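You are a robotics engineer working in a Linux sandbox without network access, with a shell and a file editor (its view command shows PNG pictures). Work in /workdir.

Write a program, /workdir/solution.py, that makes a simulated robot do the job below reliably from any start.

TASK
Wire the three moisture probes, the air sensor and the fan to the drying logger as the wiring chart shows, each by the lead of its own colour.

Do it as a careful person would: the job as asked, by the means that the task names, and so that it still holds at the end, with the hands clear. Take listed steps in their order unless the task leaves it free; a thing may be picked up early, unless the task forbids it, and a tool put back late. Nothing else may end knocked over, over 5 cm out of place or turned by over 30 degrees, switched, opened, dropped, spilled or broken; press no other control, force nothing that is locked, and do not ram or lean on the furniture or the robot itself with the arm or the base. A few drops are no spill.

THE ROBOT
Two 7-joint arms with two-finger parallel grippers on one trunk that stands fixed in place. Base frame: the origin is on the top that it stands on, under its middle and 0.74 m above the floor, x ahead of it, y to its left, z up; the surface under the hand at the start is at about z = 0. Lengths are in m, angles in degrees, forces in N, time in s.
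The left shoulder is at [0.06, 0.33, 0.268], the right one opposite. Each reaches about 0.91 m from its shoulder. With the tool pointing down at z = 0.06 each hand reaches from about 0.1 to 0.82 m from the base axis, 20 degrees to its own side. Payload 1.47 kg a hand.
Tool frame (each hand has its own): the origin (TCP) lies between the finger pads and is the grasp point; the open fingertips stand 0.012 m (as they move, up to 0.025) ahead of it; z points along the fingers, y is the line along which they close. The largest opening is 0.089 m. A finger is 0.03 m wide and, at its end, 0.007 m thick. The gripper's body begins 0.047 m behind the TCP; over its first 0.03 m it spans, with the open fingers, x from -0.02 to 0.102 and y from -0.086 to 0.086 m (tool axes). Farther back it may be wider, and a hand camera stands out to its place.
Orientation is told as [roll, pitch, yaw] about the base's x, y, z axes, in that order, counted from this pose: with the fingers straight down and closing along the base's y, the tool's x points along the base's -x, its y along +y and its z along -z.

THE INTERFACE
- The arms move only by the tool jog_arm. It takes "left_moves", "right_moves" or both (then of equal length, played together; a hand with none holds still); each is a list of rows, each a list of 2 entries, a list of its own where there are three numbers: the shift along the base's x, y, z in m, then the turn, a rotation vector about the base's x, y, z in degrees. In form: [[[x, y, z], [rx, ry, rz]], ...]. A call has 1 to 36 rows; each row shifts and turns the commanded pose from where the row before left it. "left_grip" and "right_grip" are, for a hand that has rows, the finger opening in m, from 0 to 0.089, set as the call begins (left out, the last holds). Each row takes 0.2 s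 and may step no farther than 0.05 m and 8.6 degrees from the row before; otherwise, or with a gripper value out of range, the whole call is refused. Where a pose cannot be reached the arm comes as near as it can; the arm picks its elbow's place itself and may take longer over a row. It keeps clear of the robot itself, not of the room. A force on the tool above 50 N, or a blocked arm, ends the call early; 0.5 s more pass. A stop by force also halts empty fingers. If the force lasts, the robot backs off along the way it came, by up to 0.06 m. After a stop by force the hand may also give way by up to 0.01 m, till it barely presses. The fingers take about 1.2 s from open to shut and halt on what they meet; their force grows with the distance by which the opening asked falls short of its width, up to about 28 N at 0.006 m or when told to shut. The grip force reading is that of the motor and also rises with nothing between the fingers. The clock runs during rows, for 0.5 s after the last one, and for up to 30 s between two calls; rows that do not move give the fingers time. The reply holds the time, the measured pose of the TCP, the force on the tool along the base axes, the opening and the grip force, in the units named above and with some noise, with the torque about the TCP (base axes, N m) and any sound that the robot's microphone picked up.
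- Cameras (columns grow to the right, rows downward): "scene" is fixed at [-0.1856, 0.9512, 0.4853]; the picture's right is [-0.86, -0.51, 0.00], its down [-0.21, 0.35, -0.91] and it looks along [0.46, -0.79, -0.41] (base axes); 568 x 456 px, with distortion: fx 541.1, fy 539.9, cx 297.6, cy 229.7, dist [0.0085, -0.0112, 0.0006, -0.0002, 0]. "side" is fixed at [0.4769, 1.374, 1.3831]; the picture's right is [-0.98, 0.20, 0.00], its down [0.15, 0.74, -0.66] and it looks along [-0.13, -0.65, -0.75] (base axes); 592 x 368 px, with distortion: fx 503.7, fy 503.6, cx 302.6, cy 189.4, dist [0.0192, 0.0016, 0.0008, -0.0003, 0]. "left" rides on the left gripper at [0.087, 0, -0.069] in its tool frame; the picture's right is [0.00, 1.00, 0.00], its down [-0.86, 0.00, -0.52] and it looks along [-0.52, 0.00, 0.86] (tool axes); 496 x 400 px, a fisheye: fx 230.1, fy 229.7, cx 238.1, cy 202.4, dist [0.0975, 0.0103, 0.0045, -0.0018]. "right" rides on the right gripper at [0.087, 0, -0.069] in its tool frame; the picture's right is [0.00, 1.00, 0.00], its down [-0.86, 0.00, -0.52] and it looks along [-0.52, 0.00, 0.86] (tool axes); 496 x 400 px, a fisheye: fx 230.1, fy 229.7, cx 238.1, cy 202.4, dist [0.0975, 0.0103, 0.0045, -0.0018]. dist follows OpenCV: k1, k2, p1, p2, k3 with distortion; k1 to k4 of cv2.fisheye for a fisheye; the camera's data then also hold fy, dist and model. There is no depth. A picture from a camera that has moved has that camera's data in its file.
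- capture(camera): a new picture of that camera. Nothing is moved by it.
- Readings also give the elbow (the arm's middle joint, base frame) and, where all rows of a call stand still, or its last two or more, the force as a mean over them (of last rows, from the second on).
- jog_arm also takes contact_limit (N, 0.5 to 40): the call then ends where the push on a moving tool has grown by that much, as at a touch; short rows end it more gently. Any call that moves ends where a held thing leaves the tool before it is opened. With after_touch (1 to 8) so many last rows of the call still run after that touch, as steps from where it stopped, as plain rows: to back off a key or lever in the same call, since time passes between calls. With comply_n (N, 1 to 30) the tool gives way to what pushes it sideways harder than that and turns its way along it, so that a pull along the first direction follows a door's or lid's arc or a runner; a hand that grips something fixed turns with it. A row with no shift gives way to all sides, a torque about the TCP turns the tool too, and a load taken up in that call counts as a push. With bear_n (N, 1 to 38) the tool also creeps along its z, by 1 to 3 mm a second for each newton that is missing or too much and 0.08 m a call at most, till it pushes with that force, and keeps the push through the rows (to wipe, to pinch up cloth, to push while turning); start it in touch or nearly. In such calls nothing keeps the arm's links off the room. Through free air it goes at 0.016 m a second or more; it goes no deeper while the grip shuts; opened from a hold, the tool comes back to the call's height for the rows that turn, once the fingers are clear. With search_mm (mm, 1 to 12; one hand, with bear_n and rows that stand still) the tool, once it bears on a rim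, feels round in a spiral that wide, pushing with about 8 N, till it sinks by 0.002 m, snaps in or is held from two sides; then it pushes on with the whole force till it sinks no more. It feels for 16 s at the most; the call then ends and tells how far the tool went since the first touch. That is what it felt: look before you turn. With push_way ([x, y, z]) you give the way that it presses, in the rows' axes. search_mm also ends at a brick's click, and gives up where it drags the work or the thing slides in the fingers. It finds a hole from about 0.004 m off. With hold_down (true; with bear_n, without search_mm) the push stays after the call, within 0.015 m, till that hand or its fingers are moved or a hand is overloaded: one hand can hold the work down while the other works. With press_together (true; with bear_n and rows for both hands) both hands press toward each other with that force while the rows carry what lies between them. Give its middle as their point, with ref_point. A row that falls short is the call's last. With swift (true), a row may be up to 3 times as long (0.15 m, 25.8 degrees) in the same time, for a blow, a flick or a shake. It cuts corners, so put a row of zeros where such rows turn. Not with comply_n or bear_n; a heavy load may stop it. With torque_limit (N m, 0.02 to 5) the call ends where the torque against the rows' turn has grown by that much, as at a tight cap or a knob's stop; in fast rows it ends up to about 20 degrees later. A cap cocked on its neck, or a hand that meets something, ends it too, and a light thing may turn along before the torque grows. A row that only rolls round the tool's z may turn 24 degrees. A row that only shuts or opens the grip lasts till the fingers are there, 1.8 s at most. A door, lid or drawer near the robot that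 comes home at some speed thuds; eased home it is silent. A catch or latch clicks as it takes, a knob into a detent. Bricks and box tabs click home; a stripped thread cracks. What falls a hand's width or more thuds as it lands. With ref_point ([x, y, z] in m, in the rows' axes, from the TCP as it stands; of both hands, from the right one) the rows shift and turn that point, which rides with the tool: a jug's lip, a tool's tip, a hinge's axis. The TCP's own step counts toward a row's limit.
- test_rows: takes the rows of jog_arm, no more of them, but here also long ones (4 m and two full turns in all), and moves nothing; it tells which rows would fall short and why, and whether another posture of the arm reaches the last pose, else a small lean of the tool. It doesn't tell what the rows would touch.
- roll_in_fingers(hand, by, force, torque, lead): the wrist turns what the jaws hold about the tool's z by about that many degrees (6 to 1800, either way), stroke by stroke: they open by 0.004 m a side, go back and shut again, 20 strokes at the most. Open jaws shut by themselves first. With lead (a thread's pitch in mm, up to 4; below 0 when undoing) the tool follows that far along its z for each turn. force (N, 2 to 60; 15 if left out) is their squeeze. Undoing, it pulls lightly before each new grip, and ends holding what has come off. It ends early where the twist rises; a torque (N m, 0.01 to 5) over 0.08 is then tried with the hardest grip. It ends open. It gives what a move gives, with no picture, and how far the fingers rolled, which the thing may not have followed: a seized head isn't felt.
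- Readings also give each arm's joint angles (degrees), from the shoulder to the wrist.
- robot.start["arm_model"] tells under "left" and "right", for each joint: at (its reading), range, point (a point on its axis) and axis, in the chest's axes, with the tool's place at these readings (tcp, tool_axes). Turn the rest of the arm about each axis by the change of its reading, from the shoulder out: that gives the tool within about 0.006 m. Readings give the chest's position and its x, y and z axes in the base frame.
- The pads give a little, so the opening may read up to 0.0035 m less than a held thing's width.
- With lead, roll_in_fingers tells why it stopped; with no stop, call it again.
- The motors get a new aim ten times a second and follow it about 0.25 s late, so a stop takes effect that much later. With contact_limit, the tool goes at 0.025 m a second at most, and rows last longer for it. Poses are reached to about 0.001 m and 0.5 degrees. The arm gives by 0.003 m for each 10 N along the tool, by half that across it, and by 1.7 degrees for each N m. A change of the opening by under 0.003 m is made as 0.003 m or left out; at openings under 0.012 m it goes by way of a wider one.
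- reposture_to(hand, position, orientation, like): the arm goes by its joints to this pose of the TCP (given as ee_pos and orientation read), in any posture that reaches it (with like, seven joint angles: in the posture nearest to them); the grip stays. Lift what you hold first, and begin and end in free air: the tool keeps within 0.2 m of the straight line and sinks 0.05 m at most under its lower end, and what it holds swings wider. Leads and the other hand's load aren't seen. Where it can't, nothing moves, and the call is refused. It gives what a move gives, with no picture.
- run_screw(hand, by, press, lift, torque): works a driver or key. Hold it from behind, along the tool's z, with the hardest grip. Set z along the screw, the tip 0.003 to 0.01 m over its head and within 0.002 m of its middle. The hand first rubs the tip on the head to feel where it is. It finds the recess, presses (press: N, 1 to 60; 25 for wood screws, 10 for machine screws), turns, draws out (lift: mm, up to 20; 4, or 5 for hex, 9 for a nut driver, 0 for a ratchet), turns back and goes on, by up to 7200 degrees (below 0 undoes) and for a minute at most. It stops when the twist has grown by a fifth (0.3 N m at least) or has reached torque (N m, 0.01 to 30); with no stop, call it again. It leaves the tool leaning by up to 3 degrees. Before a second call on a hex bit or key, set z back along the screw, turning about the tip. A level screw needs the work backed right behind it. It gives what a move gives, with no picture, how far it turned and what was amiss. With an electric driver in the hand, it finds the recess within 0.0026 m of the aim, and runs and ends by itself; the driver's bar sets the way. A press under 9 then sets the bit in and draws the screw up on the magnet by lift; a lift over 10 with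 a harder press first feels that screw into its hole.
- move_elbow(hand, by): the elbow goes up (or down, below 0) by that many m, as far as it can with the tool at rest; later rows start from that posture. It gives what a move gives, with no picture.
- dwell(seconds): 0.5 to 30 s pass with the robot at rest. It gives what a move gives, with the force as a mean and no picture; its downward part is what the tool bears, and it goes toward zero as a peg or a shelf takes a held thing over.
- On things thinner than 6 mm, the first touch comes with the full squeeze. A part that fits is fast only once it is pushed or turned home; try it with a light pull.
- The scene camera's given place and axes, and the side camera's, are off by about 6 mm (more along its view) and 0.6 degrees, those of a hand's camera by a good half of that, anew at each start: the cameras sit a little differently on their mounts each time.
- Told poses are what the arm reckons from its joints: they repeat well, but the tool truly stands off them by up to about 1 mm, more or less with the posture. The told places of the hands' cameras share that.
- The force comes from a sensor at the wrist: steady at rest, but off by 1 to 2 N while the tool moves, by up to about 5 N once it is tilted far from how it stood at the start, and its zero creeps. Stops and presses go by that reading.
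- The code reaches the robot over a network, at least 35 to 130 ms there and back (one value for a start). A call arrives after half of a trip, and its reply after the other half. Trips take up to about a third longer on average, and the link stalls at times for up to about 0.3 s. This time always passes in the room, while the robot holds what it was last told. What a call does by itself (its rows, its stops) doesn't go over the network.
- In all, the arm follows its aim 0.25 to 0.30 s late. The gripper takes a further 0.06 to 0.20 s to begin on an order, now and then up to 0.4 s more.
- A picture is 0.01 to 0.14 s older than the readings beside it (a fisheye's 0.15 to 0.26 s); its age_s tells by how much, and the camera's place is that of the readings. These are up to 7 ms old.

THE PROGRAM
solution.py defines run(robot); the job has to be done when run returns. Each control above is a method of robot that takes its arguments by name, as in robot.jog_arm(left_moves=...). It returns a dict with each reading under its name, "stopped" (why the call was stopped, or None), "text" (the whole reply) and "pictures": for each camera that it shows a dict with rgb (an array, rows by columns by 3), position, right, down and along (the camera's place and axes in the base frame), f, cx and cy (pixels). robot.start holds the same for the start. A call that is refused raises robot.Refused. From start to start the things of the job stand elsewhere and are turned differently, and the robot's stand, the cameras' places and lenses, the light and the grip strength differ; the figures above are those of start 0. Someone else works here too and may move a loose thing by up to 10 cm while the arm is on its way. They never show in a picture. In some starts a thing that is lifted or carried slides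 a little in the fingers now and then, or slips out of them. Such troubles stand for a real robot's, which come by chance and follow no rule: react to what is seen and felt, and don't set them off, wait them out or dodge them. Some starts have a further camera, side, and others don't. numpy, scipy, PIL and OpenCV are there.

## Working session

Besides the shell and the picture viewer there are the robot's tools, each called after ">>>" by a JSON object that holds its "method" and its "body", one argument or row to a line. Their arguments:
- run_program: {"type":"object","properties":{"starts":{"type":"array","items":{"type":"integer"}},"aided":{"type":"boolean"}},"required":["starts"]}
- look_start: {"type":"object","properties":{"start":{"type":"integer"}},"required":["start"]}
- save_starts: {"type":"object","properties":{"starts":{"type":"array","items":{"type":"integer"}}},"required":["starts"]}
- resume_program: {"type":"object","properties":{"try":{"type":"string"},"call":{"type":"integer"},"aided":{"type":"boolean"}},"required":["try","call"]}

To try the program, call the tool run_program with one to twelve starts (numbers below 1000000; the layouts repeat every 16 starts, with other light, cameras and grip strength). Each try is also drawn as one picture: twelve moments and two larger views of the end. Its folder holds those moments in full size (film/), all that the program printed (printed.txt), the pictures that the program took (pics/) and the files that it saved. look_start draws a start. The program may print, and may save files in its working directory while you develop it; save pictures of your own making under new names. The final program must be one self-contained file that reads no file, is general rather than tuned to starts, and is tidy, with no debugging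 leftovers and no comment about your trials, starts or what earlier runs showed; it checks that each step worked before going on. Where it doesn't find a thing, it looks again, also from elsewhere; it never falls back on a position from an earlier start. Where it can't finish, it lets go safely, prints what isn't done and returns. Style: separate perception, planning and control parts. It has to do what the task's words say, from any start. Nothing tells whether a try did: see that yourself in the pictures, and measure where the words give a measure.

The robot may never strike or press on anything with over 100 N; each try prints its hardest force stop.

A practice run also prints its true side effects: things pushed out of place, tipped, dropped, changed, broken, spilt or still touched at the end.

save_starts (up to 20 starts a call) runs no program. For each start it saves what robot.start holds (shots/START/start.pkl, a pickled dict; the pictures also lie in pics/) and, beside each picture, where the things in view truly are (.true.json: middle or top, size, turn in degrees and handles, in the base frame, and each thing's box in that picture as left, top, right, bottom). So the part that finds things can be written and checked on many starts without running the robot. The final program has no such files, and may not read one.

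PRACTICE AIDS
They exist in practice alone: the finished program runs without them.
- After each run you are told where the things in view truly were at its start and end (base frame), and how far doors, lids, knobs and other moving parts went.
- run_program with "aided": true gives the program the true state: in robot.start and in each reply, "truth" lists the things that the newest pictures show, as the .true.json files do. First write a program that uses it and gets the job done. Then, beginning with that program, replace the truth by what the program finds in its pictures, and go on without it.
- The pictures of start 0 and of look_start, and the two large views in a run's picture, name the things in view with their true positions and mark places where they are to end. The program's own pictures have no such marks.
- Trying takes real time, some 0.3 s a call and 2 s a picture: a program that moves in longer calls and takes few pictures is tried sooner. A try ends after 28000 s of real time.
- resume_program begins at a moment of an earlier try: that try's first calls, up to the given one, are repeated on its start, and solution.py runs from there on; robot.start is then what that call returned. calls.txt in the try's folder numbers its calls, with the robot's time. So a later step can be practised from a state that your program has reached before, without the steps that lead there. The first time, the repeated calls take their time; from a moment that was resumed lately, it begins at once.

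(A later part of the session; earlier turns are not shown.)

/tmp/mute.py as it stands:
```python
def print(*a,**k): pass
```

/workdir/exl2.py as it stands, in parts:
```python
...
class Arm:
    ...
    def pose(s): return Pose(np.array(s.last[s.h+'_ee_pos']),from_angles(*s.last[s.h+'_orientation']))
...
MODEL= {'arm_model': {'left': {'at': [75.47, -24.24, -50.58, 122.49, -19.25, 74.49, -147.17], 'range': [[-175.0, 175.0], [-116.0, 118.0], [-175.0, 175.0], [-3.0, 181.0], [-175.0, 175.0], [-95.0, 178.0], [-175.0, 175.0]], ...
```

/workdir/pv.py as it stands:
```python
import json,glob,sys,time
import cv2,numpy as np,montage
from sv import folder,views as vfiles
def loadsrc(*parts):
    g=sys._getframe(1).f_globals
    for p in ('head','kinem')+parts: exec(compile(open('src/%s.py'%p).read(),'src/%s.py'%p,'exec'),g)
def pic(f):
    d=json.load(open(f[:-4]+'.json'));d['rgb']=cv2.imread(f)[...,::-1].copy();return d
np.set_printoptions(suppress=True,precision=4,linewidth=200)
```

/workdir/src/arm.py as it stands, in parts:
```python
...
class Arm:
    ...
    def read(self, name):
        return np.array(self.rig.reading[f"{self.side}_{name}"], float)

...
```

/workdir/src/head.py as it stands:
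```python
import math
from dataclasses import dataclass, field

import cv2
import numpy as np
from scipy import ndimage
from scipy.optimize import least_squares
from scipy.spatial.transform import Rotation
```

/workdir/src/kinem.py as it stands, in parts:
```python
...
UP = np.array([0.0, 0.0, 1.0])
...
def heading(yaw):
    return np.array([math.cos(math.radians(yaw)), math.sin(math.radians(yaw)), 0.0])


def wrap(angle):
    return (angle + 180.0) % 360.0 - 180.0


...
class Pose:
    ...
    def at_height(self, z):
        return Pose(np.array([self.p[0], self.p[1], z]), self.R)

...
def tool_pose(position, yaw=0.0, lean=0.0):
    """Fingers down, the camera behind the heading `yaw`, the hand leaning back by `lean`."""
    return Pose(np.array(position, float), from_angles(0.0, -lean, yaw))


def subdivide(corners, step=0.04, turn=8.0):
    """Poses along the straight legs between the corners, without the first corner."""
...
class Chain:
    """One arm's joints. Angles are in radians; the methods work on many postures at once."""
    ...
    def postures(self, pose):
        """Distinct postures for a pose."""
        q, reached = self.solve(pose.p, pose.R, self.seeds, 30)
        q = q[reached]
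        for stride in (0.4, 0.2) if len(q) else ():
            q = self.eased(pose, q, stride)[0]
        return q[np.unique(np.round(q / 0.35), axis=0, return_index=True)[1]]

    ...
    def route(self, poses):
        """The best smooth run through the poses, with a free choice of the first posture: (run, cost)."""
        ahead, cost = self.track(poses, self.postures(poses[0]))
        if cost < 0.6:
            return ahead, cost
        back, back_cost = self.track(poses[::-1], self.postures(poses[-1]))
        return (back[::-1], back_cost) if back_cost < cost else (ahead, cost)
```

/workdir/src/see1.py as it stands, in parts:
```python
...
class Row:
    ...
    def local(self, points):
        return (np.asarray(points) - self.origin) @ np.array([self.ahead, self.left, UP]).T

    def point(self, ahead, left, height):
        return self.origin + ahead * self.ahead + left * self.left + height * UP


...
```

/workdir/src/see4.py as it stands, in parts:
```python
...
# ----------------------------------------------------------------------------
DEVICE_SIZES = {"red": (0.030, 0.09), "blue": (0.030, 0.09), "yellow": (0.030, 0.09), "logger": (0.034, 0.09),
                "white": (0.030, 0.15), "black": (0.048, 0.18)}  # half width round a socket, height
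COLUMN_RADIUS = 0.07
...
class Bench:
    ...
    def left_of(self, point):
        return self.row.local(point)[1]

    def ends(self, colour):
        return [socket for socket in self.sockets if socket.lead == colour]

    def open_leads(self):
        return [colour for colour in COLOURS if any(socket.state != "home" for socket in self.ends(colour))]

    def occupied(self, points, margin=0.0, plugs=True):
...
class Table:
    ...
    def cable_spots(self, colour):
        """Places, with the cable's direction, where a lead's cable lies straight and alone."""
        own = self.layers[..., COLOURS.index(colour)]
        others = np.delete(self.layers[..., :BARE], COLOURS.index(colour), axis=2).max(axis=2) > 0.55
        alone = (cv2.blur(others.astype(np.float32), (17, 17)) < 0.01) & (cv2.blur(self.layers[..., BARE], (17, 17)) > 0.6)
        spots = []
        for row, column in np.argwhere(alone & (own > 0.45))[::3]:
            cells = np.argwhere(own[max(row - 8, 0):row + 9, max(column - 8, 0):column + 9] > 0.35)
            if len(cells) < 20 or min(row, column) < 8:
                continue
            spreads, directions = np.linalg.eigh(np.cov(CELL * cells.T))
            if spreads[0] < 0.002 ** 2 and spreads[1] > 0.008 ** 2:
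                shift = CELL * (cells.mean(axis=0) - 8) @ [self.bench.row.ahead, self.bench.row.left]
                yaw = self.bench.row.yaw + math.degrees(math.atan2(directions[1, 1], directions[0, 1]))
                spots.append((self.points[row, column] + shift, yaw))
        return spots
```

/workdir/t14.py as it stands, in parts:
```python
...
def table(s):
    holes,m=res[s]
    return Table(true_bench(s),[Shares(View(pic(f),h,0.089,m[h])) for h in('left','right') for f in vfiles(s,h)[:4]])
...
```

View /workdir/tmp/m.png

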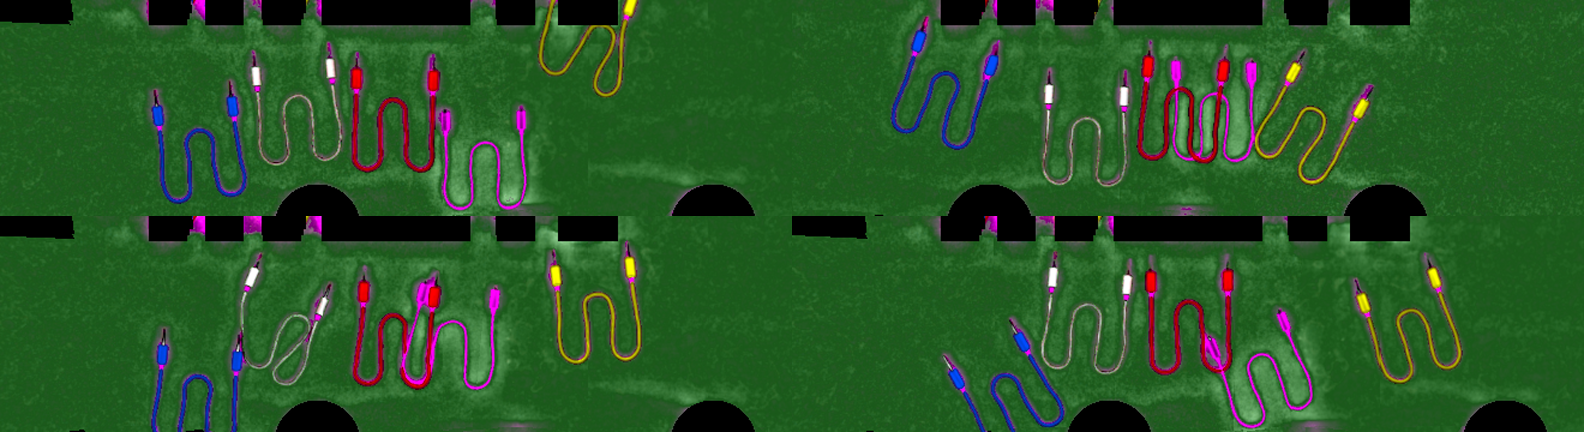

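```bash
cd /workdir && python3 - <<'EOF'
s=open('src/see4.py').read()
s=s.replace('''DEVICE_SIZES = {"red": (0.030, 0.09), "blue": (0.030, 0.09), "yellow": (0.030, 0.09), "logger": (0.034, 0.09),
                "white": (0.030, 0.15), "black": (0.048, 0.18)}  # half width round a socket, height''','''DEVICE_SIZES = {"red": (0.052, 0.09), "blue": (0.052, 0.09), "yellow": (0.060, 0.09), "logger": (0.042, 0.09),
                "white": (0.032, 0.15), "black": (0.048, 0.18)}  # room taken to each side of a socket, height''')
s=s.replace("axis=2).max(axis=2) > 0.55\n        alone","axis=2).max(axis=2) > 0.7\n        alone")
open('src/see4.py','w').write(s)
EOF
cat > src/plan.py <<'EOF'


# ----------------------------------------------------------------------------
# Planning: the hand's shape and its paths
# ----------------------------------------------------------------------------
FINGERTIP, FINGER_HALF_WIDTH = 0.025, 0.015
FINGER_GAP = 0.004  # from the fingers' front edge to the front of the plug's body
LEANS = (0.0, 14.0, 22.0, 30.0)
OPENING = 0.026
HOVER, TRAVEL_HEIGHT, HANG_HEIGHT = 0.12, 0.22, 0.68
STAND_OFF = 0.02  # of a pin's tip from its socket
LEAD_REACH = 0.33  # how far apart a lead's plugs may be without drawing on it


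def hand_outline():
    """Points on the slightly open hand, in the tool frame."""
    half = OPENING / 2
    blocks = [((-0.015, 0.015), half + 0.008, (0.0, 0.024)), ((-0.015, 0.015), half + 0.035, (-0.045, -0.015)),
              ((-0.022, 0.022), 0.06, (-0.077, -0.047)), ((-0.037, 0.037), 0.06, (-0.17, -0.12, -0.077)),
              ((-0.056, -0.033), 0.03, (-0.118, -0.082)), ((0.05, 0.08, 0.112), 0.04, (-0.10, -0.066))]
    return np.array([(x, y, z) for xs, side, zs in blocks for x in xs for z in zs for y in np.linspace(-side, side, 7)])


HAND = hand_outline()


def hand_clear(bench, poses, plugs=True):
    return not bench.occupied(np.array([pose.place(HAND) for pose in poses]), 0.002, plugs).any()


def finger_front(lean):
    return FINGERTIP * math.sin(math.radians(lean)) + FINGER_HALF_WIDTH * math.cos(math.radians(lean))


def hand_on_plug(centre, yaw, lean):
    """The tool's pose round a level plug, as it takes one that lies on the table with 1 mm to spare."""
    drop = FINGERTIP * math.cos(math.radians(lean)) + FINGER_HALF_WIDTH * math.sin(math.radians(lean))
    along = BODY_LENGTH / 2 - FINGER_GAP - finger_front(lean)
    return tool_pose(centre + along * heading(yaw) + (drop + 0.001 - BODY_RADIUS) * UP, yaw, lean)


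def hand_at_socket(row, socket, depth, lean):
    """The tool's pose when the tip of the held plug is `depth` inside the socket."""
    return hand_on_plug(socket.mouth + (depth - PIN_LENGTH[socket.lead] - BODY_LENGTH / 2) * row.ahead, row.yaw, lean)


def least_lean(bench, plug=None, socket=None):
    """The smallest lean at which the hand has room at the plug and at the socket."""
    for lean in LEANS:
        if plug and not hand_clear(bench, [hand_on_plug(plug.centre, plug.yaw, lean)]):
            continue
        if socket and not hand_clear(bench, [hand_at_socket(bench.row, socket, PIN_LENGTH[socket.lead], lean)], plugs=False):
            continue
        return lean
    return None


def level_carry(bench, start, end):
    """Corners from a grasp to above an end pose, as low as the devices allow."""
    for height in (HOVER, TRAVEL_HEIGHT):
        corners = [start.at_height(height), end.at_height(height)]
        if hand_clear(bench, subdivide(corners, 0.02)):
            return corners
    return None


def hanging_carry(bench, start, landing, end, lean):
    """Corners that lift a whole lead, lay its other plug at `landing` and come down above an end pose."""
    row = bench.row
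    (ahead, left, _), (to_ahead, to_left, _) = row.local([start.p, landing])
    stages = [(min(ahead - 0.03, -0.1), left, 0.30, lean), (-0.13, left, HANG_HEIGHT, 60.0),
              (to_ahead + 0.04, to_left, HANG_HEIGHT, 60.0), (to_ahead + 0.04, to_left, 0.55, 45.0),
              (to_ahead - 0.08, to_left, 0.40, 20.0)]
    corners = [start.at_height(HOVER), *(tool_pose(row.point(*stage[:3]), row.yaw, stage[3]) for stage in stages), end.at_height(HOVER)]
    return corners if hand_clear(bench, subdivide(corners)) else None


# ----------------------------------------------------------------------------
# Planning: what to do next
# ----------------------------------------------------------------------------
@dataclass(eq=False)
class Move:
    """One grasp and what follows it."""
    kind: str  # "plug in", "shift" (a plug to a clear place), "tow" (by the cable) or "press" (a plug home)
    colour: str
    grasp: Pose
    lean: float
    path: list  # corners from above the grasp to where the hand's work begins
    cost: float
    plug: Plug = None
    socket: Socket = None
    arm: object = None
    posture: np.ndarray = None


class Planner:
    """Weighs every move that the table allows. `tried` holds the moves that did not seat a plug."""

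    def __init__(self, table, arms, tried):
        self.table, self.bench, self.row = table, table.bench, table.bench.row
        self.arms, self.tried = arms, tried

    def seated(self, colour):
        return [socket for socket in self.bench.ends(colour) if socket.state != "empty"]

    def loose(self, colour):
        return self.table.plugs.get(colour, [])[:2 - len(self.seated(colour))]

    def clear_places(self, near, anchors=(), leaving=None, beside=0.0):
        """The best few places for a plug: free, near a point, in a hand's room and within the lead's reach of the anchors."""
        places, litter = self.table.litter(leaving)
        ahead = self.row.local(places)[:, 0]
        cost = 15.0 * litter + 1.5 * np.linalg.norm(places - near, axis=1) + 4.0 * np.abs(ahead + 0.125)
        cost[(ahead > -0.095) | (ahead < -0.21)] = np.inf
        for anchor in anchors:
            cost[(np.linalg.norm(places - anchor, axis=1) > LEAD_REACH) | (np.abs((places - anchor) @ self.row.left) < beside)] = np.inf
        for column in self.bench.columns:
            cost += 8.0 * np.clip(0.24 - np.linalg.norm(places[:, :2] - column[:2], axis=1), 0.0, None)
        best = []
        while len(best) < 3 and np.isfinite(cost.min()):
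            best.append((places[cost.argmin()], cost.min()))
            cost[np.linalg.norm(places - best[-1][0], axis=1) < 0.08] = np.inf
        return best

    def burial(self, colour):
        """How much a lead, once plugged in, would lie over the other leads' loose plugs."""
        low, high = sorted(self.bench.left_of(socket.mouth) for socket in self.bench.ends(colour))
        counts = [sum(low - 0.01 < self.bench.left_of(plug.centre) < high + 0.01 for plug in self.loose(other))
                  for other in self.table.plugs if other != colour]
        return sum(0.3 * count ** 2 for count in counts)

    def plug_ins(self, plug):
        partners = [other for other in self.loose(plug.colour) if other is not plug]
        for socket, far_socket in itertools.permutations(self.bench.ends(plug.colour)):
            lean = least_lean(self.bench, plug, socket)
            if socket.state != "empty" or lean is None:
                continue
            grasp, ready = hand_on_plug(plug.centre, plug.yaw, lean), hand_at_socket(self.row, socket, -STAND_OFF, lean)
            cost = 0.3 * np.linalg.norm(socket.mouth - plug.centre) + lean / 100
            ways = []
            if far_socket.state != "empty":
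                ways.append((level_carry(self.bench, grasp, ready), 0.0))
            elif partners and np.linalg.norm(partners[0].centre - socket.mouth) < LEAD_REACH:
                hemmed_in = partners[0].clutter + 2 * (least_lean(self.bench, partners[0]) is None)
                ways.append((level_carry(self.bench, grasp, ready), 0.9 * hemmed_in))
            if far_socket.state == "empty":
                for landing, litter in self.clear_places(far_socket.mouth, [socket.mouth], plug.colour, 0.09):
                    ways.append((hanging_carry(self.bench, grasp, landing, ready, lean), 0.5 + 0.5 * litter))
            for path, extra in ways:
                if path:
                    yield Move("plug in", plug.colour, grasp, lean, path + [ready], cost + extra, plug, socket)

    def shifts(self, plug):
        lean = least_lean(self.bench, plug)
        if lean is not None:
            grasp = hand_on_plug(plug.centre, plug.yaw, lean)
            for place, litter in self.clear_places(plug.centre, [socket.mouth for socket in self.seated(plug.colour)]):
                down = hand_on_plug(place, self.row.yaw, lean)
                path = level_carry(self.bench, grasp, down)
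                if path and hand_clear(self.bench, [down]):
                    yield Move("shift", plug.colour, grasp, lean, path + [down], 2.5 + 0.5 * litter, plug)

    def tows(self, colour):
        plugs, anchors = self.loose(colour), [socket.mouth for socket in self.seated(colour)]
        options = []
        for spot, yaw in self.table.cable_spots(colour):
            if plugs:
                hanging = min(np.linalg.norm(plug.centre - spot) for plug in plugs) + 0.05
                cost = 6.0 * abs(hanging - 0.12)
            else:
                hanging, cost = 0.22, -self.row.local(spot)[0]
            cost += sum(8.0 * max(0.0, 0.2 - np.linalg.norm(anchor - spot)) for anchor in anchors)
            for facing in (yaw, yaw + 180.0):
                grasp = tool_pose([spot[0], spot[1], FINGERTIP + 0.0005], facing)
                if hanging > 0.085 and hand_clear(self.bench, [grasp]):
                    options.append((cost + abs(wrap(facing - self.row.yaw)) / 120, grasp, min(hanging, 0.24)))
        chosen = []
        for cost, grasp, hanging in sorted(options, key=lambda option: option[0]):
            if len(chosen) < 6 and all(np.linalg.norm(grasp.p - other.p) > 0.025 for other in chosen):
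                chosen.append(grasp)
                for place, litter in self.clear_places(grasp.p, anchors, colour)[:2]:
                    over, behind = (Pose(place + along * self.row.ahead, grasp.R) for along in (0.03, -0.06))
                    path = [pose.at_height(height) for pose, height in
                            ((grasp, hanging + 0.07), (over, hanging + 0.07), (over, hanging + 0.03), (behind, 0.04))]
                    if hand_clear(self.bench, subdivide(path)):
                        yield Move("tow", colour, grasp, 0.0, path, 6.0 + cost + 0.3 * litter)

    def presses(self, socket):
        lean = least_lean(self.bench, socket=socket)
        if lean is not None:
            behind = hand_at_socket(self.row, socket, -BODY_LENGTH, lean)
            yield Move("press", socket.lead, behind, lean, [behind.at_height(HOVER), behind], 0.0, socket=socket)

    def moves(self, colour):
        for socket in self.bench.ends(colour):
            if socket.state == "partly":
                yield from self.presses(socket)
        for plug in self.loose(colour):
            if plug.clutter == CLEAN:
                yield from self.plug_ins(plug)
            if plug.clutter != COVERED:
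                yield from self.shifts(plug)
        if len(self.seated(colour)) < 2:
            yield from self.tows(colour)

    def cost_with(self, move, arm):
        """A move's cost with one arm, short of the arm's postures."""
        across = max(-arm.outward * pose.p[1] for pose in move.path)
        cost = move.cost + (max(0.0, across) / 0.25) ** 2 if across < 0.36 else np.inf
        for old in self.tried:
            if (old.kind, old.colour) == (move.kind, move.colour):
                cost += 0.3 + 0.6 * (old.arm is arm and old.socket is move.socket) + 2.5 * (np.linalg.norm(old.grasp.p - move.grasp.p) < 0.02)
        return cost

    def best_move(self):
        options = []
        for colour in self.bench.open_leads():
            urgency = -3.0 if self.seated(colour) else self.burial(colour)
            options += [(urgency + self.cost_with(move, arm), move, arm) for move in self.moves(colour) for arm in self.arms]
        best, least, weighed = None, np.inf, 0
        for cost, move, arm in sorted(options, key=lambda option: option[0]):
            if cost + 0.3 >= least or (best and weighed >= 10):
                break
            weighed += 1
            hover = move.grasp.at_height(HOVER)
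            run, awkwardness = arm.chain.route([hover] + subdivide([hover, move.grasp, *move.path], 0.06, 12.0))
            if cost + awkwardness < least:
                best, least = replace(move, arm=arm, posture=run[0]), cost + awkwardness
        return best
EOF
python3 - <<'EOF'
s=open('/workdir/src/head.py').read()
s=s.replace("import math\nfrom dataclasses import dataclass, field","import itertools\nimport math\nfrom dataclasses import dataclass, replace")
open('/workdir/src/head.py','w').write(s)
EOF
cat > t15.py <<'EOF'
from t14 import *
loadsrc('see1','see2','see3','see4','plan')
import t14
from exl2 import MODEL
class A:
    def __init__(s,h): s.side=h;s.chain=Chain(MODEL,h);s.outward=np.sign(s.chain.shoulder[1])
arms=[A('left'),A('right')]
for s in map(int,sys.argv[1:]):
    tb=table(s);t0=time.time();out=[]
    for k in range(5):
        m=Planner(tb,arms,[]).best_move()
        if m is None:out.append('None');break
        out.append('%s:%s/%s/%s%s%s'%(m.colour[:3],m.kind[0],m.arm.side[0],int(m.lean),'H' if len(m.path)>5 else '','' if not m.socket else m.socket.device[0].upper()))
        for so in tb.bench.ends(m.colour):so.state='home'
        del tb.plugs[m.colour]
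    print(s,*out,round(time.time()-t0))
EOF
python3 t15.py 0 1 2 3 4 5 6 7 & python3 t15.py 8 9 10 11 12 13 14 15; wait
```

```text
Traceback (most recent call last):
  File "/workdir/t15.py", line 4, in <module>
    from exl2 import MODEL
  File "/workdir/exl2.py", line 44, in <module>
    np.set_printoptions(suppress=True)
    ^^
NameError: name 'np' is not defined
Traceback (most recent call last):
  File "/workdir/t15.py", line 4, in <module>
    from exl2 import MODEL
  File "/workdir/exl2.py", line 44, in <module>
    np.set_printoptions(suppress=True)
    ^^
NameError: name 'np' is not defined
```

```bash
cd /workdir && grep '^MODEL' exl2.py > model.py && sed -i 's/from exl2 import MODEL/from model import MODEL/' t15.py; export OMP_NUM_THREADS=1 OPENBLAS_NUM_THREADS=1; python3 t15.py 0 1 2 3 4 5 6 7 2>&1 | tail -12 & python3 t15.py 8 9 10 11 12 13 14 15 2>&1 | tail -12; wait
```

```text
0 bla:p/l/0L whi:p/l/0L blu:p/l/0B red:p/l/0L yel:t/r/0 3
1 bla:p/r/0L whi:p/l/0L blu:p/l/0B yel:p/r/0L red:p/r/0HL 4
2 bla:p/r/0L whi:p/r/0L blu:p/r/0B red:p/r/0L yel:p/r/0L 3
3 bla:p/r/0L whi:p/r/0L blu:p/l/0B red:p/r/0L yel:p/r/0HL 5
4 yel:p/r/0L bla:p/r/0L whi:p/l/0L blu:p/l/0B red:p/r/0L 3
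5 bla:p/r/0L whi:p/r/0L blu:p/l/0B yel:p/r/0L red:p/r/0HL 4
6 bla:p/r/0L whi:p/l/0L blu:p/l/0B red:p/l/0L yel:t/r/0 3
7 bla:p/l/0HL whi:p/l/0L blu:p/l/0B red:p/l/0L yel:p/r/14L 5
8 bla:p/r/0L whi:p/l/0L blu:p/l/0B red:p/l/0HR yel:p/r/0HL 6
9 bla:p/l/0L yel:p/l/0L blu:p/l/0B whi:p/l/0L red:p/l/0L 4
10 bla:p/l/0L whi:p/l/0L red:p/l/0L blu:p/l/0B yel:p/r/0L 3
11 bla:p/r/0L whi:p/r/0L blu:p/l/0B red:p/r/0L yel:p/r/0L 5
12 bla:p/r/0L whi:p/r/0L blu:p/l/0B red:p/l/0L yel:p/r/14L 3
13 bla:p/l/0HL whi:p/l/0L blu:p/l/0B red:p/l/0HL yel:p/r/0L 5
14 bla:p/r/0L whi:p/r/0L blu:p/r/0B red:p/r/0L yel:p/r/0HL 6
15 bla:p/r/0L whi:p/l/0L blu:p/l/0B red:p/l/0L yel:p/r/0HL 5
```

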